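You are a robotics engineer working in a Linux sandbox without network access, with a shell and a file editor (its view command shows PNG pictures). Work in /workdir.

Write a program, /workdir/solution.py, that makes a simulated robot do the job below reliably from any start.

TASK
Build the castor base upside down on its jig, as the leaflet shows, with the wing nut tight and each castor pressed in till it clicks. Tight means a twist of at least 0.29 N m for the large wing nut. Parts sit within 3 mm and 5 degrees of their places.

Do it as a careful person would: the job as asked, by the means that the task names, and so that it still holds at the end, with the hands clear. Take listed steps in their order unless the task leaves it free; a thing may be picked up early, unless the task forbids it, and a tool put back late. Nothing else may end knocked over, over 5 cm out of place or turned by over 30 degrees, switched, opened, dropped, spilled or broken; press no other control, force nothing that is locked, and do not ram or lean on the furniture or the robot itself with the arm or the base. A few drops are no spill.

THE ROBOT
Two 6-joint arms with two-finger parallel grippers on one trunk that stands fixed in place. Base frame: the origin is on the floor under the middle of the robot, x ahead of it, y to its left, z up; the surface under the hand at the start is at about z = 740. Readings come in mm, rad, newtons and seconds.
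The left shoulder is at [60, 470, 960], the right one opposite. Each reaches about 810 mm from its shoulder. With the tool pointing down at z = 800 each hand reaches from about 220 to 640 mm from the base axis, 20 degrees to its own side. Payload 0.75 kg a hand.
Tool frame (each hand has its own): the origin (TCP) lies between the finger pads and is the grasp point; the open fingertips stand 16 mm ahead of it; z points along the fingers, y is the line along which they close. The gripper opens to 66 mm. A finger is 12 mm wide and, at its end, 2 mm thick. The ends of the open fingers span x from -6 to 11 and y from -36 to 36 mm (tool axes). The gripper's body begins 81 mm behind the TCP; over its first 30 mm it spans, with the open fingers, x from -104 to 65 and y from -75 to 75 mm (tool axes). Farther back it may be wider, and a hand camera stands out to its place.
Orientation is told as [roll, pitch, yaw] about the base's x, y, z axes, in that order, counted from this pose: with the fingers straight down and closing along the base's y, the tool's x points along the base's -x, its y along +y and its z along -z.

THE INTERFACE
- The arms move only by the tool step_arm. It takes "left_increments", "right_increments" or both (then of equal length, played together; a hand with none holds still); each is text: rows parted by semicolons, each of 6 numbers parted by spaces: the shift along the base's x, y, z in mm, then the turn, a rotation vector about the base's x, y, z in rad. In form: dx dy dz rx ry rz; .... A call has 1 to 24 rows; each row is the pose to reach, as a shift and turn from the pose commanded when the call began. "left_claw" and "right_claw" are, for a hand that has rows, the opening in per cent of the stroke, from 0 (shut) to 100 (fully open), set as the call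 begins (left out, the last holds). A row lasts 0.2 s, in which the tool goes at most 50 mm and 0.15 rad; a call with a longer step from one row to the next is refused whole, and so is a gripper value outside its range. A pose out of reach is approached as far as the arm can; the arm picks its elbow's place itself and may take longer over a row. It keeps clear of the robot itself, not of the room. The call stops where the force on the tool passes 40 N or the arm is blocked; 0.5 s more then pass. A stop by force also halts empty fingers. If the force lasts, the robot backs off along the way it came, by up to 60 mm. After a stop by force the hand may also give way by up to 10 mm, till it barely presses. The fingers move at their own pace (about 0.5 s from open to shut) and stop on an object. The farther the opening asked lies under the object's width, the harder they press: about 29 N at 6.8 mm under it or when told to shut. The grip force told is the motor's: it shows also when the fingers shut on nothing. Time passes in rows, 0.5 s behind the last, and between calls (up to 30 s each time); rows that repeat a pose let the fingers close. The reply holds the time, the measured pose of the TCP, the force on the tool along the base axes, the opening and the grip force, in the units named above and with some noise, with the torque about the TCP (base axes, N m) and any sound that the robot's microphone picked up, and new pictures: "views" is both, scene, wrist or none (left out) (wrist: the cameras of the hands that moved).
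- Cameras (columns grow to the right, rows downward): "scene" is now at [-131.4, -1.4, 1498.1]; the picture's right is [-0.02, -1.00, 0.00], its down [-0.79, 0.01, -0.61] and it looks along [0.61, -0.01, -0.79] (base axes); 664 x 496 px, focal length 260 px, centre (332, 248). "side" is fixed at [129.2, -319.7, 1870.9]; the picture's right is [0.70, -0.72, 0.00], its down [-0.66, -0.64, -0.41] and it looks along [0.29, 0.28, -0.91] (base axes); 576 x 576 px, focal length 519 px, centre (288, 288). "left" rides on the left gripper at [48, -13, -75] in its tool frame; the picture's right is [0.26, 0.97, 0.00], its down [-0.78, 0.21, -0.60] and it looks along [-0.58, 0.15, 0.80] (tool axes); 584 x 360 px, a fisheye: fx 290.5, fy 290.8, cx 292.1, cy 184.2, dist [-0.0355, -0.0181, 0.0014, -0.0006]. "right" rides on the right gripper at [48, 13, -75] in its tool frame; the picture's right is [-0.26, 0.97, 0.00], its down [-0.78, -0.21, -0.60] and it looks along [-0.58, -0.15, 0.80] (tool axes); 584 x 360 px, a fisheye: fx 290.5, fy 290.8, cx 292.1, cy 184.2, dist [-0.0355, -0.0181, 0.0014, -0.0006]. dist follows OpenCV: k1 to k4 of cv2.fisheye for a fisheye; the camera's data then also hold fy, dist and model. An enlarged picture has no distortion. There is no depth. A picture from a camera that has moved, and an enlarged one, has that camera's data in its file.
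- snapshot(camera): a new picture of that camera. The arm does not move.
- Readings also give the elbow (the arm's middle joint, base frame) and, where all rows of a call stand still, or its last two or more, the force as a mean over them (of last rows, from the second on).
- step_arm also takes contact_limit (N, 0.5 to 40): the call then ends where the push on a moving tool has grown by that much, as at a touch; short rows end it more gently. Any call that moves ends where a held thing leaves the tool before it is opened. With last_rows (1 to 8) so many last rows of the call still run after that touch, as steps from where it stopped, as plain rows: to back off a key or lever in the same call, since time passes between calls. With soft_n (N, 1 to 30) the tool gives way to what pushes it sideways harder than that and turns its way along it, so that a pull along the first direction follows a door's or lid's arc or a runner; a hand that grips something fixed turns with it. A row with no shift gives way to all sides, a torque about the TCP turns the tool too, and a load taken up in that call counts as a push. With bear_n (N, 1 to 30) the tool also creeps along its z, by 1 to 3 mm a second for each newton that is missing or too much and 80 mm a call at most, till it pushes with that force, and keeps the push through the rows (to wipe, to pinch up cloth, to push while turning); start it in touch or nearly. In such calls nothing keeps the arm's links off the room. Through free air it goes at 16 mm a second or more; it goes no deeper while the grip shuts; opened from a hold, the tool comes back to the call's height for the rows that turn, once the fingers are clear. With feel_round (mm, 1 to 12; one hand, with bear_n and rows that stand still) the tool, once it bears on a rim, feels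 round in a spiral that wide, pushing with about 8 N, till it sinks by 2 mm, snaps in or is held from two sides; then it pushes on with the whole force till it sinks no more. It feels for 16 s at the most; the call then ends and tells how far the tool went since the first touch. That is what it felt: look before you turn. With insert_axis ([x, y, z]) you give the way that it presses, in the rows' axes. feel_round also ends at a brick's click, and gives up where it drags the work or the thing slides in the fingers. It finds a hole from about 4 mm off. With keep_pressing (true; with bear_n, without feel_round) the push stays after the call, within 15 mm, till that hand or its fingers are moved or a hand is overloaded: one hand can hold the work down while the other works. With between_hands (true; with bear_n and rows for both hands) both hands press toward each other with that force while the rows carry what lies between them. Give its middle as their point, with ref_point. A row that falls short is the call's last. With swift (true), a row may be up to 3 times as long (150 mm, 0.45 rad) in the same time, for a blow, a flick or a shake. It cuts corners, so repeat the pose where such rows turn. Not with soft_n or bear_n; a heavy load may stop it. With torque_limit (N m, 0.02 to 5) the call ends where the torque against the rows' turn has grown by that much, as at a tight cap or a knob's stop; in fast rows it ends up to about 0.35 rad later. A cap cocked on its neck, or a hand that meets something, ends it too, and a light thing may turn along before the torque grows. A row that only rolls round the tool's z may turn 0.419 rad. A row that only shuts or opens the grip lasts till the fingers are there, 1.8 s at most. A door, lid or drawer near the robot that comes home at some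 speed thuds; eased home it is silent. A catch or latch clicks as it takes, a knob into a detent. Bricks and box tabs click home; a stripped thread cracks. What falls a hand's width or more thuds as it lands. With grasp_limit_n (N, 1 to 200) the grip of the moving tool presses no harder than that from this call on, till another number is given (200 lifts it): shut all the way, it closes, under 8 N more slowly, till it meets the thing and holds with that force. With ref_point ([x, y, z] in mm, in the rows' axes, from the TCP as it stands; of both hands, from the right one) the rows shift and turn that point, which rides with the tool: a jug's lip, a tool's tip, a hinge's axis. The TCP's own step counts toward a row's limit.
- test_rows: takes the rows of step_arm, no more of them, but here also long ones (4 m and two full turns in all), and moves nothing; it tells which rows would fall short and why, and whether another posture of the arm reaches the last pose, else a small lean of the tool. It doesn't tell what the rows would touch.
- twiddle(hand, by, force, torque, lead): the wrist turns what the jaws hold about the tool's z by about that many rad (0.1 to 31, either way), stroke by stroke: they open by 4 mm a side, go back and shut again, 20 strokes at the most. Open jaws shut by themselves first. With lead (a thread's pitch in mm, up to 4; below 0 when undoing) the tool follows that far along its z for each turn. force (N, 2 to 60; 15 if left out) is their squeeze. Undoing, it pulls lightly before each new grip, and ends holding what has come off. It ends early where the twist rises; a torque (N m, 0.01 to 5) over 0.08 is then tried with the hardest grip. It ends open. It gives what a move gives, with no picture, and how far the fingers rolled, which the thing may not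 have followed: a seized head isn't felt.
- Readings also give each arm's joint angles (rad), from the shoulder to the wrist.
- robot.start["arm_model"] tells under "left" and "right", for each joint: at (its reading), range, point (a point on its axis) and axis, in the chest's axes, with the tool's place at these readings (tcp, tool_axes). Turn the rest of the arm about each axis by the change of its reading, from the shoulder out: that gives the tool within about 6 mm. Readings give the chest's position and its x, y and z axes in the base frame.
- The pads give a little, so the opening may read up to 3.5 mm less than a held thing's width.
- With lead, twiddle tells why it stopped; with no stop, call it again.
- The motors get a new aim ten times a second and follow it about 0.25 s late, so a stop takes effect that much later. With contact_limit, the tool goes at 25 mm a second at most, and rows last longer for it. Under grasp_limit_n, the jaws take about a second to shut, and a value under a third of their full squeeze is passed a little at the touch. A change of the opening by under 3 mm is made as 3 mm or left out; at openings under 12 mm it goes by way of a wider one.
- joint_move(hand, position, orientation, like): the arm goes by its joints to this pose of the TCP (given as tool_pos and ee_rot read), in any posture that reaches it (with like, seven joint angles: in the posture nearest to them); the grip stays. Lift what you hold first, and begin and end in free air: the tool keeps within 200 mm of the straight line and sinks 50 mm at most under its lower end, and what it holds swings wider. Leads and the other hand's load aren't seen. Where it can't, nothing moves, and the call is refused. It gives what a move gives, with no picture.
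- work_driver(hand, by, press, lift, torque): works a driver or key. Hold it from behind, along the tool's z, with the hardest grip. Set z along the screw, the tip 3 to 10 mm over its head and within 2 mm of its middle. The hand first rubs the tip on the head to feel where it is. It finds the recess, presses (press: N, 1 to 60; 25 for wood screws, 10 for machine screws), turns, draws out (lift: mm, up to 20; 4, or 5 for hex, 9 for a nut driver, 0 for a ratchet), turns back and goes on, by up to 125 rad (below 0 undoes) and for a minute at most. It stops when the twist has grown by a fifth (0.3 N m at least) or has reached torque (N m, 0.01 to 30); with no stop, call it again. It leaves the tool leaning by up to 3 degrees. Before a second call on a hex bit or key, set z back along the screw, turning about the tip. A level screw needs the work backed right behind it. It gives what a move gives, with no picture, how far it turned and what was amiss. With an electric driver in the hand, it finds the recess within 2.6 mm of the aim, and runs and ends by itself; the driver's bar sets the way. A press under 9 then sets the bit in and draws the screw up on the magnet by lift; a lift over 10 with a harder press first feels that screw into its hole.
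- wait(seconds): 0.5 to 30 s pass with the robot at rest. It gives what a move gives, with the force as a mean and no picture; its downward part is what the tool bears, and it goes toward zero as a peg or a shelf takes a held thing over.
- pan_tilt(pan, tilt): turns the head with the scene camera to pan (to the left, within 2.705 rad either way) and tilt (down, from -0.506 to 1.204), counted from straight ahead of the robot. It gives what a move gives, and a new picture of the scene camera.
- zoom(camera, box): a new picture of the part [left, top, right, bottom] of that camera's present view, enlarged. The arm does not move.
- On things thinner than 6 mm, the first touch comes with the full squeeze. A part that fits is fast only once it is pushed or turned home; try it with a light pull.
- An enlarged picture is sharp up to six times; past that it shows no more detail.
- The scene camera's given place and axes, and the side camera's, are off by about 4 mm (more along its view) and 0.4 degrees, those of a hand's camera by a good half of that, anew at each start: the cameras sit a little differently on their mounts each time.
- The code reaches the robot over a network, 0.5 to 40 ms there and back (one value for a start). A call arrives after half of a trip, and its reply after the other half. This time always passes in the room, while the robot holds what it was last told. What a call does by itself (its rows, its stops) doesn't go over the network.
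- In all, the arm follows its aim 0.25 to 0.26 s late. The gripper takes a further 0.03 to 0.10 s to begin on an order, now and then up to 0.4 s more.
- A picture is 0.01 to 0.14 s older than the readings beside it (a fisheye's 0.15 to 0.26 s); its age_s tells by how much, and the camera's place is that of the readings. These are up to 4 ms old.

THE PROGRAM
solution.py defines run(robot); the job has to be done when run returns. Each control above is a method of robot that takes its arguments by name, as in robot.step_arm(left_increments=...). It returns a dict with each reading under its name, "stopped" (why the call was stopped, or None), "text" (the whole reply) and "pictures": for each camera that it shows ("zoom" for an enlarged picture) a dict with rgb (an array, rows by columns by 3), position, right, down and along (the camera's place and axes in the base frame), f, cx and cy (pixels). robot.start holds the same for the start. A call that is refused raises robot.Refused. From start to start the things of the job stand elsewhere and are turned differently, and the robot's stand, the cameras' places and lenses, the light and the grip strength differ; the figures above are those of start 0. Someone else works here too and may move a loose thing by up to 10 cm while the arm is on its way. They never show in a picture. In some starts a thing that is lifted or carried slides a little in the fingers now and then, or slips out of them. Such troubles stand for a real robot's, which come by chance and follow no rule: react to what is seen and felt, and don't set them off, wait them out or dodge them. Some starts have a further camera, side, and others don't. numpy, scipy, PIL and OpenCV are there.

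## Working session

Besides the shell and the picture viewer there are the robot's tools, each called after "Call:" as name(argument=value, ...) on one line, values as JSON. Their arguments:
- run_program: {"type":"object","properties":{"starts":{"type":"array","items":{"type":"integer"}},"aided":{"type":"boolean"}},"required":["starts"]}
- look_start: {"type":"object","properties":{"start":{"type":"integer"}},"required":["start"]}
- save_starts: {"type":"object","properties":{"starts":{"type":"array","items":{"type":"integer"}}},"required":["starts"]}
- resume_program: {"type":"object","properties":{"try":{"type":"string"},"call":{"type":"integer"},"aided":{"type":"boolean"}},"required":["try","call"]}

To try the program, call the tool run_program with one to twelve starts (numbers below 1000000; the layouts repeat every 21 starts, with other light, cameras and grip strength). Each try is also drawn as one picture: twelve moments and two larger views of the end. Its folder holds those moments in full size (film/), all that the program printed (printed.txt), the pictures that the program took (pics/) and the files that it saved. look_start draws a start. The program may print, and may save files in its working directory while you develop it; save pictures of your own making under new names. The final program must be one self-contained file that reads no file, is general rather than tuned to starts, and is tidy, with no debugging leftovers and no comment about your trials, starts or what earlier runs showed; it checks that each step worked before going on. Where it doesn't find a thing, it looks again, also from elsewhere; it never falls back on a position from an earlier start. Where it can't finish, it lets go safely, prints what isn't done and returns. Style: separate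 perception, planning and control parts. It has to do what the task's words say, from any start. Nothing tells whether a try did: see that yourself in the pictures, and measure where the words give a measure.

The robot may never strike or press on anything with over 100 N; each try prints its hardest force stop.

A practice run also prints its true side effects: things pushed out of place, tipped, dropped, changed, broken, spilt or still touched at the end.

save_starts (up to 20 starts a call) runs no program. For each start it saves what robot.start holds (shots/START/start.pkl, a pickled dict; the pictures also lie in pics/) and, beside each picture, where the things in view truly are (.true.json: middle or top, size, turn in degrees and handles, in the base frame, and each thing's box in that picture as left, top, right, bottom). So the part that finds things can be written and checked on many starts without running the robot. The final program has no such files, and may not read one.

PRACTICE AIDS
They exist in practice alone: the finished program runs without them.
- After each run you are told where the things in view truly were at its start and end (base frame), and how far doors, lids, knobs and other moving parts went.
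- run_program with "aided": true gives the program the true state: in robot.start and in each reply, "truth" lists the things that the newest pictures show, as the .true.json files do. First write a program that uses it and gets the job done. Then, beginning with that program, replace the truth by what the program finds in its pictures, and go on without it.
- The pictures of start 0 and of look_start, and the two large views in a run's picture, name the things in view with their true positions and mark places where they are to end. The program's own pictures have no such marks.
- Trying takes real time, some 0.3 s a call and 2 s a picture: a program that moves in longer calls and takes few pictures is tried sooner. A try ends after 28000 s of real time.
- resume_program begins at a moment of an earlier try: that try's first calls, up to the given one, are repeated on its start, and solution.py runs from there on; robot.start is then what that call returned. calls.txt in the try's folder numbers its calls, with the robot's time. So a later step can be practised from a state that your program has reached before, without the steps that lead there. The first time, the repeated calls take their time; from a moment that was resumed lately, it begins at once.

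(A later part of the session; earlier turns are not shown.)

```bash
cd /workdir && cat src/25_observer.py src/32_grips.py
```

```text
def spun(pose, point, angles):
    """A pose turned about the vertical through a point, by each of some angles in degrees."""
    return turned_about(pose, point, EZ, np.array(angles) * DEG)


def cocked(seat):
    """The poses of a washer that has caught on the stud's tip, over its seat."""
    return raised(seat, 8) @ turn(EZ, np.arange(8) * 45 * DEG) @ turn(EY, 24 * DEG)


def is_seated(body, seat, across):
    """Whether a part is down in a seat whose place is known to within across."""
    tip = FITTINGS[body.shape].tip
    miss = apply(body.pose, tip) - apply(seat, tip)
    loosely = body.shape in (NUT, CASTOR)       # these two go the last of the way later
    return (norm(miss[:2]) < across and abs(miss[2]) < (3.5 if loosely else 2.0)
            and lean(body.pose) < (7 if loosely else 3.5) * DEG)


class Observer:
    """Keeps a scene up to date from pictures."""

    def __init__(self, scene):
        self.scene, self.head = scene, None

    def overview(self, view):
        """Takes in the head's view of the whole work top; gives the fitted parts that it does not show."""
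        scene, first = self.scene, self.head is None
        if first:
            view.camera = Body(view.told, [4, 4, 10, 0.007, 0.007, 0.007])
            aim_camera(view, [scene.hub], 30)
            fit([(view, [scene.hub])], (8, 5, 3, 2, 1.3, 1, 1))
            self.head = Body(view.camera.pose)
        view.camera = self.head
        edges, colours = EdgeMap(view), Colours(view, self.samples(view))
        if first:
            outline = cv2.convexHull(np.argwhere(colours.top)[:, ::-1].astype(np.int32))
            scene.top = view.on_level(outline[:, 0], TABLE)
        self.find_turn(edges)
        scene.loose = [body for body in scene.loose if self.may_be_there(view, body)]
        doubted = self.check_seats(view)
        within = np.array(list(itertools.product((200, 840), (-800, 700), [TABLE + 10])))
        survey = self.survey(edges, colours, outlined(view, [scene.top]) & outlined(view, [within]))
        if first:
            scene.fixtures = survey.fixtures()
        scene.loose += survey.parts(scene.missing(), 0.48)
        heights = self.unknown_heights(view, survey.strange(), colours.shaded)
        if first:
            scene.tall = np.maximum(scene.tall, np.where(heights > TABLE + 120, heights, 0))
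        scene.ground = np.maximum(scene.tall, np.where(heights > TABLE + 120, 0, heights))
        return doubted

    def close_view(self, view, shape):
        """Searches a wide view from a hand's camera for the missing parts of a kind."""
        scene, edges, samples = self.scene, EdgeMap(view), self.samples(view)
        fingers = silhouette(view, [Body(view.camera.pose @ pose, shape=form) for form, pose, _ in view.covers], 4)
        samples = samples[~fingers[tuple(samples.astype(int).T[::-1])]]
        if len(samples) < 12:
            return
        edges.blank(fingers)
        places = view.on_level(np.moveaxis(np.indices(view.size[::-1])[::-1], 0, -1), TABLE + 10)
        near = np.linalg.norm(places - view.camera.pose[:3, 3], axis=-1) < 420
        near &= Relief.within(scene.top, -20)[Relief.cells(places)]
        survey = self.survey(edges, Colours(view, samples), near & ~fingers)
        for body in survey.parts({shape: scene.missing()[shape]}, 0.6):
            scene.loose.append(body)
            close = np.linalg.norm(Relief.grid() - body.centre, axis=-1) < body.shape.radius + 50
            scene.ground[close] = scene.tall[close]

    def samples(self, view):
        """Pixels of the work top to both sides of the jig; many of them show it bare."""
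        scene = self.scene
        places = np.array(list(itertools.product(range(-220, 301, 20), range(-560, 561, 20), [0])))
        places = scene.centre + places[np.hypot(places[:, 0].clip(None, 0), places[:, 1]) > 235]
        if scene.top is not None:
            places = places[Relief.within(scene.top, 0)[Relief.cells(places)]]
        pixels = view.project(places)
        return pixels[view.contains(pixels)]

    def survey(self, edges, colours, region):
        """A search of a view for loose parts that are not known yet."""
        scene = self.scene
        flat = [body for body in scene.assembly() if body.shape in (HUB, LEG, DISC)]
        rest = [body for body in scene.assembly() if body.shape not in (HUB, LEG, DISC)]
        region = region & (cv2.erode(colours.bare.astype(np.uint8), round_kernel(6)) == 0)
        return Survey(edges, [*flat, scene.jig, *scene.fixtures], rest + scene.loose, region, colours,
                      scene.phantoms)

    def covers(self, *without):
        """All the bodies of the scene but some loose ones and some (shape, slot)."""
        scene = self.scene
        return [scene.jig, *scene.assembly(without), *scene.fixtures,
                *(body for body in scene.loose if body not in without)]

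    def may_be_there(self, view, body):
        """Whether the view shows a loose part where it was, or could not show it."""
        seen = observe(view, body.shape, body.pose, level_spread(body.pose, 2, 1, 0.02, 0.04), self.covers(body))
        return seen.support > 0.5 or seen.seen < 0.15 * len(body.shape.edges)

    def find_turn(self, edges):
        """Finds how the hub is turned, from its legs if it has any."""
        scene, view = self.scene, edges.view
        legs = {slot: pose for (shape, slot), pose in scene.fitted.items() if shape is LEG}
        turns = np.arange(-180, 180) * DEG
        hubs, still = scene.hub.pose @ turn(EZ, turns), np.zeros((1, 2), int)
        scores = [edges.scores(edges.coarse, LEG, hubs @ pose, still) for pose in legs.values()]
        scores = np.mean(scores or [edges.scores(edges.fine, HUB, hubs, still)], 0)[:, 0]
        scene.turn_hub(turns[np.argmax(scores - 0.1 * abs(turns))])
        misses = []
        for slot, pose in legs.items():
            pose = scene.hub.pose @ pose
            leg = observe(view, LEG, pose, level_spread(pose, 3, 0.5, 0.005, 0.03), self.covers((LEG, slot)))
            if leg.support > 0.5:
                misses.append(scene.turn_toward(leg.pose, slot))
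        if misses:
            scene.turn_hub(np.mean(misses))

    def check_seats(self, view):
        """Takes the parts that lie in an empty seat as loose; gives the fitted ones that seem to be gone."""
        scene, order, doubted = self.scene, list(FITTINGS), []
        for shape, slot in [(shape, slot) for shape in order for slot in range(FITTINGS[shape].count)]:
            key, later = (shape, slot), order[order.index(shape) + 1:]
            if key in scene.fitted and shape is not NUT and any(other[0] in later for other in scene.fitted):
                continue
            if key in scene.fitted:
                body = self.in_seat(view, shape, slot)
                if body.support < 0.35 and body.seen > 30:
                    doubted.append(key)
            elif shape is scene.next_shape() and scene.missing()[shape] > 0:
                body = self.in_seat(view, shape, slot)
                if body.support > 0.6 and all(norm(body.centre - other.centre) > 10 for other in scene.loose):
                    scene.loose.append(body)
        return doubted

    def confirm(self, view, shape, slot):
        """Whether a picture from a hand's camera shows a fitted part in its seat."""
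        self.find_support(view, shape, slot, self.scene.hub.pose @ support_pose(shape, slot))
        return self.in_seat(view, shape, slot).support > 0.45

    def in_seat(self, view, shape, slot):
        """The best fit of a part at a seat, in any turn that it may have there."""
        seat = self.scene.hub.pose @ self.scene.fitted.get((shape, slot), seat_pose(shape, slot))
        spread, covers = level_spread(seat, 2.5, 3 if shape is NUT else 1, 0.02, 0.1), self.covers((shape, slot))
        body = observe(view, shape, seat, spread, covers, 4)
        if body.support < 0.6 and shape in (NUT, CASTOR):
            body = best_of(observe(view, shape, pose, spread, covers, 5)
                           for pose in spun(seat, seat[:3, 3], range(0, 360, 20)))
        elif body.support < 0.6 and shape is WASHER:
            body = best_of(observe(view, shape, pose, level_spread(pose, 2.5, 2, 0.15, 0.1), covers, 4)
                           for pose in [seat, *cocked(seat)])
        return body

    def unknown_heights(self, view, strange, shaded):
        """How high a thing may stand on each cell, if all of it is to show in the strange pixels."""
        cores = cv2.morphologyEx((strange & ~shaded).astype(np.uint8), cv2.MORPH_OPEN, round_kernel(6))
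        strange = cv2.dilate(cores, np.ones((71, 71), np.uint8)) & strange
        strange = cv2.morphologyEx(strange, cv2.MORPH_OPEN, round_kernel(7))
        strange = cv2.morphologyEx(strange, cv2.MORPH_CLOSE, round_kernel(12)) > 0
        grid, heights = Relief.grid(), np.full(Relief.SIZE, TABLE, np.float32)
        alive = Relief.within(self.scene.top, 10) & view.contains(view.project(grid))
        for rise in range(0, 300, 6):
            pixels = view.project(grid[alive] + rise * EZ)
            columns, rows = pixels.clip(0, view.size - 1).astype(int).T
            alive[alive] = strange[rows, columns]
            heights[alive] = TABLE + rise + 6
        return heights

    def refine(self, view, body):
        """Fits a loose part anew from a close picture; tells whether it is still there."""
        seen = locate(view, body.shape, spun(body.pose, body.centre, (0, 14, -14, 28, -28)),
                      level_spread(body.pose, 4, 1.5, 0.06, 0.15), self.covers(body), 12)
        if seen:
            body.pose = seen.pose
        return bool(seen)

    def find_load(self, view, tool, load):
        """Fits a held part anew, which may have slid or swung between the fingers; gives its body or None."""
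        pad = inverse(load.held) @ shift(PAD)
        carry = np.kron(np.eye(2), pad[:3, :3])
        carry[:3, 3:] = np.cross(np.eye(3), pad[:3, 3]) @ pad[:3, :3]
        spread = carry @ np.diag(np.square([2, 0.5, 2, 0.03, 0.12, 0.03])) @ carry.T
        poses = tool @ turned_about(load.held, PAD, EY, np.array([0, 8, -8, 18, -18, 30, -30]) * DEG)
        body = locate(view, load.shape, poses, spread, self.covers(), 8)
        if body:
            steady = observe(view, load.shape, poses[0], spread / 16, self.covers(), widths=(3, 2, 1.3, 1, 1))
            body = steady if steady.evidence > 0.9 * body.evidence else body
            load.held = inverse(tool) @ body.pose
        return body

    def find_hub(self, view, pose, covers=()):
        """The hub's pose as a hand's camera sees it, or None. Its turn is measured where its slots show."""
        scene, covers = self.scene, [*self.scene.assembly()[1:], *covers]
        slotted = (DISC, 0) not in scene.fitted and len(in_sight(view, apply(pose, SLOT_RIMS), covers)) > 40
        hub = locate(view, HUB, spun(pose, pose[:3, 3], (0, 6, -6) if slotted else (0,)),
                     level_spread(pose, 2, 1, 0.004, 0.04 if slotted else 0.001), covers, 4)
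        if hub:
            scene.turn_hub(wrap(heading(hub.pose[:, 0]) - heading(scene.hub.pose[:, 0])))
        return hub and hub.pose

    def find_leg(self, view, pose, slot, covers=(), doubt=3.0):
        """A fitted leg's pose as a hand's camera sees it, or None. The hub's turn is set by it."""
        scene = self.scene
        leg = locate(view, BUSHED_LEG if (BUSH, slot) in scene.fitted else LEG,
                     spun(pose, scene.centre, (0, 5, -5, 10, -10) if doubt > 2 else (0,)),
                     level_spread(pose, doubt, 1, 0.004, doubt / 100),
                     [*scene.assembly([(LEG, slot), (BUSH, slot)]), *covers], 4 * doubt)
        if leg:
            scene.turn_hub(scene.turn_toward(leg.pose, slot))
        return leg and leg.pose

    def find_support(self, view, shape, slot, pose, covers=(), doubt=3.0):
        """The frame that a seat is given in, as a hand's camera sees it near a pose; or None."""
        if FITTINGS[shape].support is LEG:
            return self.find_leg(view, pose, slot, covers, doubt)
        hub = self.find_hub(view, pose @ inverse(support_pose(shape, slot)), covers)
        return None if hub is None else hub @ support_pose(shape, slot)

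    def seated_slot(self, view, body):
        """The empty slot that a loose part is seen to sit in, or None."""
        slot = self.scene.slot_near(body)
        if slot is not None:
            support = self.scene.hub.pose @ support_pose(body.shape, slot)
            support = self.find_support(view, body.shape, slot, support, [body])
            if support is not None and is_seated(body, support @ FITTINGS[body.shape].seat, 3.0):
                return slot
        return None

    def find_released(self, view, body):
        """Fits a part that was let go just over its pose; tells whether it has come to rest there."""
        poses = [raised(body.pose, height) for height in (0, 4, 10, 18)]
        seen = locate(view, body.shape, poses, level_spread(body.pose, 1.5, 4, 0.04, 0.08), self.covers(body), 5)
        if seen:
            body.pose = seen.pose
        return bool(seen) or self.refine(view, body)

    def find_nut(self, view):
        """The nut's height over the washer, or None. Its pose is kept in the scene."""
        scene = self.scene
        disc, nut = (scene.hub.pose @ scene.fitted[shape, 0] for shape in (DISC, NUT))
        seen = locate(view, DISC, [disc], level_spread(disc, 2, 1, 0.004, 0.001), [Body(nut, shape=NUT)], 3)
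        if not seen:
            return None
        offset = shift(seen.pose[:3, 3] - disc[:3, 3])
        body = best_of(observe(view, NUT, pose, level_spread(nut, 0.7, 2, 0.01, 0.2), widths=(8, 5, 3, 2, 1.3, 1, 1))
                       for pose in offset @ nut @ turn(EZ, np.arange(8) * math.pi / 8))
        if body.support < 0.5:
            return None
        height = (inverse(seen.pose) @ body.pose)[2, 3]
        own = turn(EZ, heading(body.pose[:, 0]) - heading(scene.hub.pose[:, 0]))
        scene.fitted[NUT, 0] = raised(own, HUB_TOP + height)
        return height - DISC_TOP - WASHER_TOP


NEVER = math.inf


def fan(point, closings, approach, tilts, width, room, cost=0.0, seating=lambda axes: NEVER, presses=False):
    """Grips on a point: closing along each of some lines, coming in at each tilt about that line.

    room is how much wider than the part the fingers open; seating gives, for the tool's axes in
    the part's frame, what it costs more to put the part in with that grip.
    """
    for closing, tilt, side in itertools.product(closings, tilts, (1, -1)):
        along = rot(np.asarray(closing) * tilt * DEG) @ approach
        axes = np.c_[np.cross(side * closing, along), side * closing, along]
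        yield frame(axes, point - axes @ PAD), width, min(width + room, 66), cost, seating(axes), presses


def spokes(angles, axis=EZ, first=EY):
    return [rot(axis * angle * DEG) @ first for angle in angles]


def from_above(extra=0.0, camera_on_top=0.4):
    """A seating cost that favours the hand's camera looking in under the part."""
    return lambda axes: extra + (axes[2, 0] > 0.05) * camera_on_top if axes[2, 2] < -0.6 else NEVER


class Grips:
    """The ways to hold a kind of part of some mass (kg); the other fields have an entry for each grip."""

    def __init__(self, *fans, mass=0.0):
        self.mass = mass
        fields = map(np.array, zip(*itertools.chain(*fans)))
        self.poses, self.widths, self.openings, self.costs, self.seating, self.presses = fields

    def rate(self, space, chain, poses, among=None):
        """The cost of each grip (columns) on a part at each of some poses (rows)."""
        among = np.ones(len(self.poses), bool) if among is None else among
        costs = np.full((len(poses), len(among)), NEVER)
        tools = (poses[:, None] @ self.poses[among]).reshape(-1, 4, 4)
        jaws = (np.tile(field[among], len(poses)) for field in (self.openings, self.widths))
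        costs[:, among] = space.rate(chain, tools, *jaws, self.mass).reshape(len(poses), -1)
        return costs


def leg_grips():
    def head_in_sight(extra):
        return lambda axes: extra + 1.5 * axes[0, 2] ** 2 if axes[0, 0] > 0 else NEVER
    tilts = range(-35, 36, 7)
    for room, cost in ((22, 0), (12, 0.7)):
        yield fan((-45, 0, 24), [EY], -EZ, tilts, 34.6, room, cost, head_in_sight(0))
        yield fan((-20, 0, 22), [EY], -EZ, tilts, 32.6, room, cost, head_in_sight(0.6))
        yield fan((8, 0, 20), [EY], -EZ, tilts, 30.3, room, cost)
        yield fan((SOCKET, 0, 26), spokes((-30, 0, 30)), -EZ, range(-30, 31, 15), 33.9, room, cost + 1.5)
    for tilt in range(-48, 49, 12):     # the socket's rim, for a leg that lies crosswise and far off
        height = 29 + 4.3 * math.cos(tilt * DEG) + 5.3 * abs(math.sin(tilt * DEG))
        yield fan((SOCKET, 0, height), spokes(range(45, 136, 15)), -EZ, [tilt], 33.9, 16, 3.0)


def castor_grips():
    def stem_in_sight(extra):
        return lambda axes: extra if axes[2, 0] < 0 else NEVER
    for side in (1, -1):
        for tilt, extra in ((28, 1.0), (35, 0), (40, 0.1), (45, 0.4)):      # the fork: firm enough to press
            yield fan(AXLE - 2 * EZ, [EX], side * EY, [-side * tilt], 45.4, 19, 0, stem_in_sight(extra), True)
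        yield fan(AXLE - 2 * EZ, [EX], side * EY, -side * np.arange(-30, 16, 15), 45.4, 19)
        yield fan(AXLE - side * 15.5 * EY, spokes(range(0, 180, 15), EY, EX), side * EY,
                  range(-60, 61, 15), 40, 16)                               # a wheel's tread
    yield fan(AXLE, [EY], -EZ, range(0, 360, 15), 42.4, 18, 0,              # the wheels' faces
              lambda axes: 5 + (axes[0, 0] > 0) if axes[2, 2] < -0.7 else NEVER)


def bush_grips():
    around = spokes(range(0, 180, 15))
    yield fan((0, 0, 23.5), around, -EZ, (-54, -47, -40, *range(-32, 33, 8), 40, 47, 54), 25, 17, 0, from_above())
    yield fan((0, 0, 23.5), around, -EZ, range(-36, 37, 18), 25, 8, 0.7, from_above())
    yield fan((0, 0, 23.5), around, -EZ, (-80, -64, 64, 80), 25, 17, 0.3)
    yield fan((0, 0, 9), around, EZ, (-50, -35, 0, 35, 50), 16, 20, 0.5)


def nut_grips():
    for room, cost in ((20, 0), (10, 0.7)):
        yield fan((0, 0, 9), spokes((-15, 0, 15)), -EZ, range(-40, 41, 8), 23, room, cost, from_above())
        yield fan((0, 0, 9), spokes((-30, 30)), -EZ, range(-24, 25, 8), 23, room, cost + 0.2, from_above())
    yield fan((0, 0, 19), [EX], -EZ, range(0, 360, 12), 49.6, 16, 1.0, from_above(1.0))
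    for x in (-19, 19):                 # one wing, where there is no room for more
        yield fan((x, 0, 20), [EY], -EZ, range(-45, 46, 15), 4.7, 10, 2.0)


def washer_grips():
    around = spokes(range(0, 180, 15))
    yield fan((0, 0, -0.3), around, -EZ, range(-32, 33, 8), 30, 18, 0, from_above())
    for tilt in range(-32, 33, 8):      # for a washer that lies flat: with the fingertips just clear
        height = 4.3 * math.cos(tilt * DEG) + 5.3 * abs(math.sin(tilt * DEG)) + 0.3
        yield fan((0, 0, height), around, -EZ, [tilt], 30, 18, 1.5, from_above())


def disc_grips():
    for step, tilts in ((15, range(-42, 43, 6)), (5, (-54, -51, -48, 48, 51, 54))):
        yield fan((0, 0, 12), spokes(range(0, 180, step)), -EZ, tilts, 40, 18, 0, from_above(camera_on_top=3))


GRIPS = {
    LEG: Grips(*leg_grips(), mass=0.25), DISC: Grips(*disc_grips(), mass=0.4), WASHER: Grips(*washer_grips()),
    NUT: Grips(*nut_grips()), BUSH: Grips(*bush_grips()), CASTOR: Grips(*castor_grips(), mass=0.06)}
```

```bash
cd /workdir && cat src/33_plan.py src/31_space.py
```

```text
@dataclasses.dataclass
class Move:
    """Taking a loose part: to its seat, or to a staging place if there is one."""

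    cost: float
    arm: "Arm"
    body: Body
    onward: np.ndarray          # for each grip, the cost of going on with it
    staging: "Staging" = None


class Staging:
    """The free places where a part may be put down, and the cost of going on from each."""

    PENALTY = 4.0               # for each time that a part is put down and taken again

    def __init__(self, scene, arms, body, finish):
        """finish has, for each arm, the cost of seating the part with each grip."""
        space, grips = Space(scene, [body]), GRIPS[body.shape]
        self.poses, self.costs = self.places(scene, space, arms, body)
        rates = {arm: grips.rate(space, arm.chain, self.poses) for arm in arms}
        self.onward = {arm: np.full(len(grips.poses), NEVER) for arm in arms}
        self.values = self.costs
        for _ in range(2 if len(self.poses) else 0):
            self.values = self.costs + self.PENALTY + np.min([
                (rates[arm] + grips.costs + np.minimum(finish[arm], self.onward[arm])).min(1)
                for arm in arms], 0)
            self.onward = {arm: (rates[arm] + self.values[:, None]).min(0) for arm in arms}

    @staticmethod
    def places(scene, space, arms, body):
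        """Some poses of the part on the bare work top, and what each costs for lack of room."""
        shape, grid = body.shape, Relief.grid()
        free = Relief.within(scene.top, 25) & (space.relief.height < TABLE + 1)
        room = cv2.distanceTransform(free.astype(np.uint8), cv2.DIST_L2, 5) * Relief.CELL
        spots = []
        for arm in arms:
            reach = np.linalg.norm((grid - arm.chain.shoulder)[..., :2], axis=-1)
            merit = np.minimum(room, shape.radius + 60) - 0.25 * np.maximum(abs(reach - 410) - 70, 0)
            merit[(room < min(shape.radius, 30) + 8) | (reach > 680)] = -np.inf
            for _ in range(4):
                if np.isfinite(merit.max()):
                    spots.append(grid[np.unravel_index(merit.argmax(), merit.shape)])
                    merit[np.linalg.norm(grid - spots[-1], axis=-1) < 70] = -np.inf
        rests = resting(shape, [*STAGING_UPS[shape], body.pose[2, :3]], 18)
        extra = np.where(np.arange(len(rests)) < len(rests) - 18, 0.0, 3.0)
        poses = (shift(np.reshape(spots, (-1, 1, 3))) @ rests).reshape(-1, 4, 4)
        poses[:, :2, 3] -= (poses[:, :3, :3] @ shape.middle)[:, :2]
        least = room[Relief.cells(apply(poses, shape.cloud))].min(1)
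        costs = np.tile(extra, len(spots)) + np.maximum(45 - least, 0) / 25
        return poses[least > 8], costs[least > 8]

    def best(self, space, arm, load):
        """The place for a part as it is held; where there is none, the one that it came from."""
        costs = space.rate(arm.chain, self.poses @ inverse(load.held), load.opening, load.width, arm.mass)
        costs += np.minimum(self.values, self.costs + 30)
        return self.poses[costs.argmin()] if np.isfinite(costs).any() else load.origin


STAGING_UPS = {LEG: [EZ], DISC: [EZ], WASHER: [EZ], NUT: [EZ], BUSH: [EZ, (1, 0, 0.2)], CASTOR: [EY, -EY]}


class Planner:
    """Chooses the part, the arm, the grip and the seat, and how to turn the hub for them."""

    STEP = 6 * DEG              # of the hub's turns

    def __init__(self, scene, arms):
        self.scene, self.arms = scene, arms
        self.sectors = {}
        self.tried = []         # the tool's pose at each grip that has not led to its end
        self.hints = []         # where parts were last seen that have gone from there

    def seats(self, shape):
        """The slot and the pose of each way in which a part may go into an empty seat."""
        spins = FITTINGS[shape].spins
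        pairs = list(itertools.product(self.scene.empty(shape), turn(EZ, np.arange(spins) * 2 * math.pi / spins)))
        return ([slot for slot, _ in pairs],
                np.array([self.scene.hub.pose @ seat_pose(shape, slot) @ spin for slot, spin in pairs]))

    def seating_costs(self, space, arm, shape, seats):
        """The cost of each seat (rows) with each grip, and of the pressing that may be left to do."""
        grips = GRIPS[shape]
        costs = grips.seating + grips.rate(space, arm.chain, raised(seats, max(FITTINGS[shape].end, 0)),
                                           np.isfinite(grips.seating))
        left = costs[:, grips.presses].min(1) if grips.presses.any() else np.zeros(len(seats))
        return costs + np.where(grips.presses, 0, left[:, None]), left

    def seat_for(self, arm, load):
        """The best slot and pose for a part as it is held, or None."""
        space, (slots, seats) = Space(self.scene), self.seats(load.shape)
        tools = raised(seats, max(FITTINGS[load.shape].end, 0)) @ inverse(load.held)
        costs = space.rate(arm.chain, tools, load.opening, load.width, arm.mass)
        costs[np.isin(slots, [self.scene.slot_near(body) for body in self.scene.riders()])] = NEVER
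        if not load.presses:
            costs += self.seating_costs(space, arm, load.shape, seats)[1]
        costs += 0.05 * abs(arm.chain.solve(tools) - arm.q).max(1)
        return (slots[costs.argmin()], seats[costs.argmin()]) if np.isfinite(costs).any() else None

    def taking_costs(self, body, arms, without=()):
        """For each arm, the cost of each grip on a loose part."""
        space, grips = Space(self.scene, [body, *without]), GRIPS[body.shape]
        costs, tools = grips.costs.astype(float), body.pose @ grips.poses
        for tool in self.tried:
            relative = inverse(tool) @ tools
            costs += 1.5 * ((np.linalg.norm(relative[:, :3, 3], axis=1) < 12) & (np.trace(relative, 0, 1, 2) > 3.85))
        return {arm: costs + grips.rate(space, arm.chain, body.pose[None])[0] for arm in arms}

    def grip_for(self, move, nearness):
        """The number of the best grip for a move, or None; nearness favours the present posture."""
        arm = move.arm
        costs = self.taking_costs(move.body, [arm])[arm] + move.onward
        looks = arm.chain.solve(look_pose(move.body.pose @ GRIPS[move.body.shape].poses))
        costs += nearness * np.linalg.norm(looks - arm.q, axis=1)
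        return costs.argmin() if np.isfinite(costs).any() else None

    def fitting_move(self, bodies):
        """The best next move toward seating one of some loose parts of a kind, or None."""
        shape, space = bodies[0].shape, Space(self.scene)
        seats = self.seats(shape)[1]
        finish = {arm: self.seating_costs(space, arm, shape, seats)[0].min(0) for arm in self.arms}
        taking = {body: self.taking_costs(body, self.arms) for body in bodies if not self.scene.lying_on(body)}
        moves = [Move((costs[arm] + finish[arm]).min(), arm, body, finish[arm])
                 for body, costs in taking.items() for arm in self.arms]
        for body in sorted(taking, key=lambda body: min(costs.min() for costs in taking[body].values())):
            if not any(move.cost < Staging.PENALTY + 2 or move.staging for move in moves):
                moves += self.staging_moves(body, finish)
        moves = [move for move in moves if move.cost < NEVER]
        return min(moves, key=lambda move: move.cost) if moves else self.freeing_move(bodies)

    def staging(self, body, finish=None):
        return Staging(self.scene, self.arms, body, finish or dict.fromkeys(self.arms, GRIPS[body.shape].seating))

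    def staging_moves(self, body, finish=None):
        staging, taking = self.staging(body, finish), self.taking_costs(body, self.arms)
        moves = [Move((taking[arm] + staging.onward[arm]).min(), arm, body, staging.onward[arm], staging)
                 for arm in self.arms]
        return [move for move in moves if move.cost < NEVER]

    def clearing_move(self, body):
        """The best move that puts a part down elsewhere, where it is easy to take again; or None."""
        moves = [] if self.scene.lying_on(body) else self.staging_moves(body)
        return min(moves, key=lambda move: move.cost) if moves else None

    def freeing_move(self, bodies):
        """A move that takes away what lies on one of some parts or keeps the fingers off it."""
        for body in bodies:
            near = [other for other in self.scene.loose if other is not body
                    and norm(other.centre - body.centre) < other.shape.radius + body.shape.radius + 40]
            gains = {other: min(costs.min() for costs in self.taking_costs(body, self.arms, [other]).values())
                     for other in near}
            for other in self.scene.lying_on(body) or sorted(near, key=gains.get):
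                if move := self.clearing_move(other):
                    return move
        return None

    def freeing_turn(self, bodies):
        """One of some parts, and the turn of the hub that takes the legs out of the way to it; or None."""
        scene, options = self.scene, []
        for angle in np.array([18, -18, 36, -36]) * DEG:
            if self.push(angle):
                scene.turn_hub(angle)
                options += [(min(costs.min() for costs in self.taking_costs(body, self.arms).values()) + abs(angle),
                             body, angle) for body in bodies]
                scene.turn_hub(-angle)
        options = [option for option in options if option[0] < NEVER]
        return min(options, key=lambda option: option[0])[1:] if options else None

    def search_points(self):
        """The places to look at closely for a part that is missing, the likeliest first."""
        yield from self.hints[::-1][:2]
        places = [self.scene.centre + (x, y, 0) for y in range(-520, 521, 173) for x in (-170, 20, 190)]
        inside = Relief.within(self.scene.top, 0) & (self.scene.tall < TABLE + 100)
        last = self.hints[-1] if self.hints else self.scene.centre
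        yield from sorted((place for place in places if inside[Relief.cells(place)]), key=lambda place: norm(place - last))

    def sector(self, arm, shape):
        """An arm's strain at a seat, for each STEP of the seat's direction from the hub."""
        if (arm, shape) not in self.sectors:
            grips, fitting = GRIPS[shape], FITTINGS[shape]
            good = grips.seating < 0.5
            spins = turn(EZ, np.arange(0, fitting.spins, 2) * 2 * math.pi / fitting.spins)
            tools = seat_pose(shape, 0) @ spins[:, None] @ grips.poses[good]
            costs = grips.seating[good] + 1 + tools[..., 2, 2]
            self.sectors[arm, shape] = np.array([
                (costs + arm.chain.strain(arm.chain.solve(shift(self.scene.centre) @ turn(EZ, angle) @ tools))).min()
                for angle in np.arange(0, 2 * math.pi - 0.01, self.STEP)])
        return self.sectors[arm, shape]

    def hub_turn(self, bodies):
        """How far to turn the hub so that empty seats for these parts come within easy reach."""
        shape, scene = bodies[0].shape, self.scene
        if FITTINGS[shape].count == 1 or len(scene.empty(LEG)) == FITTINGS[LEG].count:
            return 0.0
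        arm = min(self.arms, key=lambda arm: min(norm(body.centre - arm.chain.shoulder) for body in bodies))
        sector = self.sector(arm, shape)
        turns = np.arange(-30, 31) * self.STEP
        angles = heading(scene.hub.pose[:, 0]) + turns[:, None] + np.array(scene.empty(shape)) * 72 * DEG
        excess = np.interp(angles, np.arange(len(sector)) * self.STEP, np.minimum(sector - sector.min(), 9),
                           period=2 * math.pi)
        if excess[turns == 0].min() < 1.0:
            return 0.0
        merit = (np.clip(1.6 - excess, 0, None) * (excess < 0.8)).sum(1) - 0.25 * abs(turns)
        merit -= 0.08 * abs(wrap(scene.turned + turns))
        for way in (1, -1):
            push = self.push(way * math.pi)
            merit -= np.where(turns * way > (abs(push.angle) if push else 0), 0.7 if push else NEVER, 0)
        return turns[merit.argmax()]

    def push(self, angle):
        """The fingertip's push on a leg that turns the hub by as much of an angle as it can; or None."""
        scene, way = self.scene, np.sign(angle)
        turns = turn(EZ, np.linspace(0, angle, 2 + int(abs(angle) / self.STEP)))
        pushes = []
        for arm, (shape, slot), radius, tilt, roll in itertools.product(
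                self.arms, scene.fitted, (165, 120), (0, 15, 30), (0, math.pi)):
            if shape is LEG:
                axes = rot(EY * tilt * DEG) @ DOWN @ rot(EZ * roll)
                flank = 18.03 - (radius - 59.5) * 0.0406 + 4.5 + (165 - radius) * 0.03
                tool = turn(EZ, slot * 72 * DEG) @ frame(axes, [radius, -way * flank, 36] - axes @ TIP)
                path = scene.hub.pose @ turns @ tool
                start = shift(scene.hub.pose[:3, :3] @ rot(EZ * slot * 72 * DEG) @ EY * -way * 17) @ path[0]
                q = arm.chain.solve(np.r_[[raised(start, 80)], path])
                jumps = abs(np.diff(q, axis=0)).max(1) > 0.7
                costs = np.maximum.accumulate(np.where(jumps, NEVER, arm.chain.strain(q[1:])))
                count = (costs < 2.5).sum() * arm.chain.allows(q[0])
                if count >= min(4, len(turns)):
                    done = angle * (count - 1) / (len(turns) - 1)
                    pushes.append(Push(costs[count - 1] * 0.1 + (165 - radius) / 200 - abs(done),
                                       arm, slot, done, start, path[:count]))
        space, bare = Space(scene), Space(scene, assembly=False)
        for push in sorted(pushes, key=lambda push: push.cost):
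            points = hand_points(push.arm.chain, 0)
            if (space.crowding(push.start[None], points)[0] < 1 and space.crowding(push.path[:1], points[points[:, 2] < -12])[0] < 3
                    and bare.crowding(push.path, points).max() < 3):
                return push
        return None

    def fork(self):
        """The arm and the least tilt with which it reaches the nut at ease."""
        for tilt in np.arange(8, 40) * DEG:
            for arm in self.arms:
                fork = Fork(arm, self.scene.centre, tilt)
                q = arm.chain.solve(np.array([fork.pose(STUD_TOP), fork.pose(STUD_TOP + 40)]))
                if q[0, 2] > 0.7 and arm.chain.allows(q).all():
                    return fork
        return None

    def brace(self, fork):
        """The other arm, a slot and a grip on its leg's end, well clear of the fork; or None."""
        arm = next(arm for arm in self.arms if arm is not fork.arm)
        swept = apply(fork.pose(STUD_TOP + 10) @ turn(EZ, np.arange(18) * 20 * DEG), hand_points(fork.arm.chain, 66))
        tree, points, options = KDTree(swept.reshape(-1, 3)), hand_points(arm.chain, 60), []
        grips = Grips(fan((SOCKET - 2, 0, 22), spokes((-20, 0, 20)), -EZ, range(-40, 41, 8), 33.9, 26))
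        for slot in range(FITTINGS[LEG].count):
            leg = self.scene.hub.pose @ seat_pose(LEG, slot)
            costs = grips.rate(Space(self.scene, assembly=False), arm.chain, leg[None])[0]
            for cost, grip in zip(costs, grips.poses):
                if cost < NEVER and (gap := tree.query(apply(leg @ grip, points))[0].min()) > 20:
                    options.append((cost + max(70 - gap, 0) / 15, slot, grip))
        return (arm, *min(options, key=lambda option: option[0])[1:]) if options else None


@dataclasses.dataclass
class Push:
    """Turning the hub by an angle, with shut fingers on the side of the leg in a slot."""

    cost: float
    arm: "Arm"
    slot: int
    angle: float
    start: np.ndarray           # the tool's pose a little off the leg
    path: np.ndarray


@dataclasses.dataclass
class Fork:
    """An arm that turns the nut with its fingers astride it, by rolling its tilted hand."""

    arm: "Arm"
    centre: np.ndarray
    tilt: float

    def pose(self, height):
        """The tool's pose, unrolled, with the fingertips about this high over the work top."""
        away = heading(self.centre - self.arm.chain.shoulder)
        axes = rot(EZ * away) @ rot(-EY * self.tilt) @ DOWN
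        return frame(axes, self.centre + (height + 5) * EZ - axes[:, 2] * (TIP[2] - 5 / math.cos(self.tilt)))

    def roll_for(self, nut):
        """The roll to start a stroke from: with the fingers square to the wings."""
        rolls = np.arange(-2.9, 0.3, 0.02)
        closing = (self.pose(0) @ turn(EZ, rolls))[:, :3, 1]
        return rolls[abs(closing @ nut[:3, 0]).argmin()]


def box_points(xs, ys, zs):
    """Points on the faces of a box."""
    grid = np.array(list(itertools.product(
        *(np.linspace(low, high, 2 + (high - low) // 20) for low, high in (xs, ys, zs)))))
    return grid[((grid == grid.min(0)) | (grid == grid.max(0))).any(1)]


FINGER_POINTS = np.array([
    (x, y, TIP[2] - back) for back in (0, 3, 6, 10, 15, 21, 28, 36, 46, 61, 78)
    for x in np.linspace(-1.5 - 0.35 * min(back, 61), 9 + 0.3 * min(back, 61), 3 + back // 20)
    for y in (0.1 * min(back, 61), min(2 + 0.39 * back, 23))])
PALM_POINTS = np.vstack([           # of the right hand: its rail, its two cameras and its wrist
    box_points((-28, 28), (-80, 80), (-112, -75)), box_points((39, 69), (-1, 29), (-98, -67)),
    box_points((-110, -57), (-27, 27), (-138, -92)), box_points((-42, 42), (-42, 42), (-240, -170))[::2]])


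def hand_points(chain, *openings):
    """Points all over a hand, in the tool's frame, with the fingers at each of some openings."""
    fingers = [(FINGER_POINTS + EY * opening / 2) * [1, side, 1] for opening in openings for side in (1, -1)]
    return np.vstack([PALM_POINTS * [1, -chain.outward, 1], *fingers])


def look_pose(tool):
    """Where the hand's camera has a good view of what the tool is to grip."""
    return tool @ shift(10, 0, -65)


def view_pose(arm, point, side, rise, distance, roll=0.0):
    """The tool's pose for a wide view of a point: from so far to the side of the arm's own way to it."""
    sight = np.array([-math.sin(22 * DEG), 0, math.cos(22 * DEG)])
    axes = (rot(EZ * (heading(point - arm.chain.shoulder) + side * DEG)) @ rot(EY * (rise - 68) * DEG)
            @ DOWN @ rot(EZ * roll * DEG))
    return frame(axes, point - axes @ (arm.mount[:3, 3] + sight * distance))


def park_pose(chain):
    """Where a hand is out of the other's way and out of the head's view."""
    return frame(rot(EZ * 0.3 * chain.outward) @ DOWN, (330, 550 * chain.outward, 1080))


class Space:
    """The free room over the work top. What is free at a pose is free all the way up from it."""

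    PRICES = {0: 4.0, 2: 2.0, 4: 0.8, 8: 0.25, 12: 0.0}     # of a hand with so many mm round it
    MARGIN, GAP = 12, 20                                    # beside and under a hand on its way
    DETOURS = sorted(itertools.product(np.arange(0, 0.9, 0.04), (0, 0.2, 0.45, 0.7)),
                     key=lambda detour: detour[0] + 0.3 * detour[1])

    def __init__(self, scene, without=(), assembly=True):
        bodies = scene.loose + scene.fixtures + (scene.assembly() if assembly else [])
        self.relief = Relief([body for body in bodies if body not in without], scene.ground)
        self.maps = {}

    def heights(self, margin):
        if margin not in self.maps:
            self.maps[margin] = self.relief.widened(margin)
        return self.maps[margin]

    def clearance(self, poses, points, margin=MARGIN):
        """How high some points, at each pose, are over whatever is near them."""
        world = apply(poses, points)
        return (world[..., 2] - self.heights(margin)[Relief.cells(world)]).min(-1)

    def crowding(self, poses, points):
        """The price of each pose for the narrowness round some points; infinite where they hit."""
        prices = np.full(len(poses), np.inf)
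        for first in range(0, len(poses), 1000):
            world = apply(poses[first:first + 1000], points)
            cells = np.ravel_multi_index(Relief.cells(world), Relief.SIZE)
            for margin, price in self.PRICES.items():
                room = (world[..., 2] - self.heights(margin).take(cells)).min(1)
                prices[first:first + 1000][room > margin / 4] = price
        return prices

    def rate(self, chain, tools, openings, widths, mass):
        """The cost of gripping or letting go at each of some tool poses, coming from above."""
        steep = -tools[:, 2, 2]
        costs = np.where((steep > 0.45) & (abs(tools[:, 2, 1]) < 0.3), 1 - steep, np.inf)
        able = np.flatnonzero(np.isfinite(costs))
        q = chain.solve(tools[able])
        costs[able] += chain.strain(q, mass)
        for other in (raised(tools[able], 70), look_pose(tools[able])):
            near = chain.solve(other)
            costs[able[~chain.allows(near, 0.04) | (abs(near - q).max(1) > 0.8)]] = np.inf
        jaws = np.broadcast_to(np.c_[openings, widths], (len(tools), 2))
        for pair in np.unique(jaws[np.isfinite(costs)], axis=0):
            able = np.isfinite(costs) & (jaws == pair).all(1)
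            costs[able] += self.crowding(tools[able], hand_points(chain, *pair))
        return costs

    def above(self, pose, points, gap=GAP):
        """The pose, raised till the points are clear of everything by a gap."""
        return raised(pose, float(np.clip(gap - self.clearance(pose, points), 0, 110)))

    def climb(self, chain, q, points, mass=0.0):
        """The joint angles on the way up from q, as far as is needed and within reach."""
        pose, path = chain.forward(q), [q]
        rise = self.above(pose, points)[2, 3] - pose[2, 3]
        for height in np.linspace(0, rise, 1 + math.ceil((rise - 2) / 28))[1:]:
            higher = chain.toward(raised(pose, height), path[-1], mass)
            miss = difference(chain.forward(higher), raised(pose, height))
            if norm(miss[:3]) > 8 or abs(higher - path[-1]).max() > 0.6:
                break
            path.append(higher)
        return path

    def route(self, chain, start, end, points, mass):
        """Joint angles from start to end: up, across as low as is safe, and down; or None."""
        up, down = self.climb(chain, start, points, mass), self.climb(chain, end, points)
        ends = np.array([up[-1], down[-1]])
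        spare = np.clip(chain.reserve(up[-1], mass) - 0.1, 0.3, 1.2)       # wherever the shoulder rises
        for margin in (self.MARGIN, 4, 0):
            least = min(self.GAP - 6, self.clearance(chain.forward(ends), points, margin).min() - 4)
            for path in self.crossings(chain, *ends, burdened=spare < 1.2) if least > 0 else ():
                rising = path[:-1][np.diff(path[:, 1]) < 0]
                if (chain.allows(path[1:-1], -0.05).all() and (chain.reserve(rising, mass) > spare).all()
                        and self.clearance(chain.forward(path), points, margin).min() > least):
                    return [*up[1:], *path[3::3], *down[-2::-1]]
        return None

    def crossings(self, chain, start, end, burdened):
        """The ways across, the lowest first. A burdened arm may first tuck its hand in sideways."""
        for lift, fold in self.DETOURS:
            yield self.arch(chain, start, end, np.array([0, -lift, fold, 0, 0, 0]))
        for side in sorted((1, -1), key=lambda side: -side * start[3]) if burdened else ():
            tucking = start[None]
            for joint, angle in ((2, min(start[2], 0.63)), (3, 1.45 * side), (4, 2.0)):
                goal = np.where(np.arange(6) == joint, angle, tucking[-1])
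                tucking = np.r_[tucking, self.arch(chain, tucking[-1], goal, 0)[1:]]
            for lift, fold in self.DETOURS[::3]:
                yield np.r_[tucking, self.arch(chain, tucking[-1], end, np.array([0, -lift, fold, 0, 0, 0]))[1:]]

    @staticmethod
    def arch(chain, start, end, bulge):
        """Joint angles from start to end, with a bulge between: three for each row of a move."""
        def sampled(count):
            share = np.linspace(0, 1, count + 1)[:, None]
            return start + (end - start) * share + bulge * np.minimum(4 * np.minimum(share, 1 - share), 1)
        coarse = sampled(8)
        poses = chain.reading(coarse)
        steps = np.array([difference(a, b) for a, b in zip(poses[1:], poses)])
        rows = max(np.linalg.norm(steps[:, :3], axis=1).max() / 40, abs(np.diff(coarse, axis=0)).max() / 0.22,
                   np.linalg.norm(steps[:, 3:], axis=1).max() / 0.125) * 8
        return sampled(3 * max(1, math.ceil(rows)))
```

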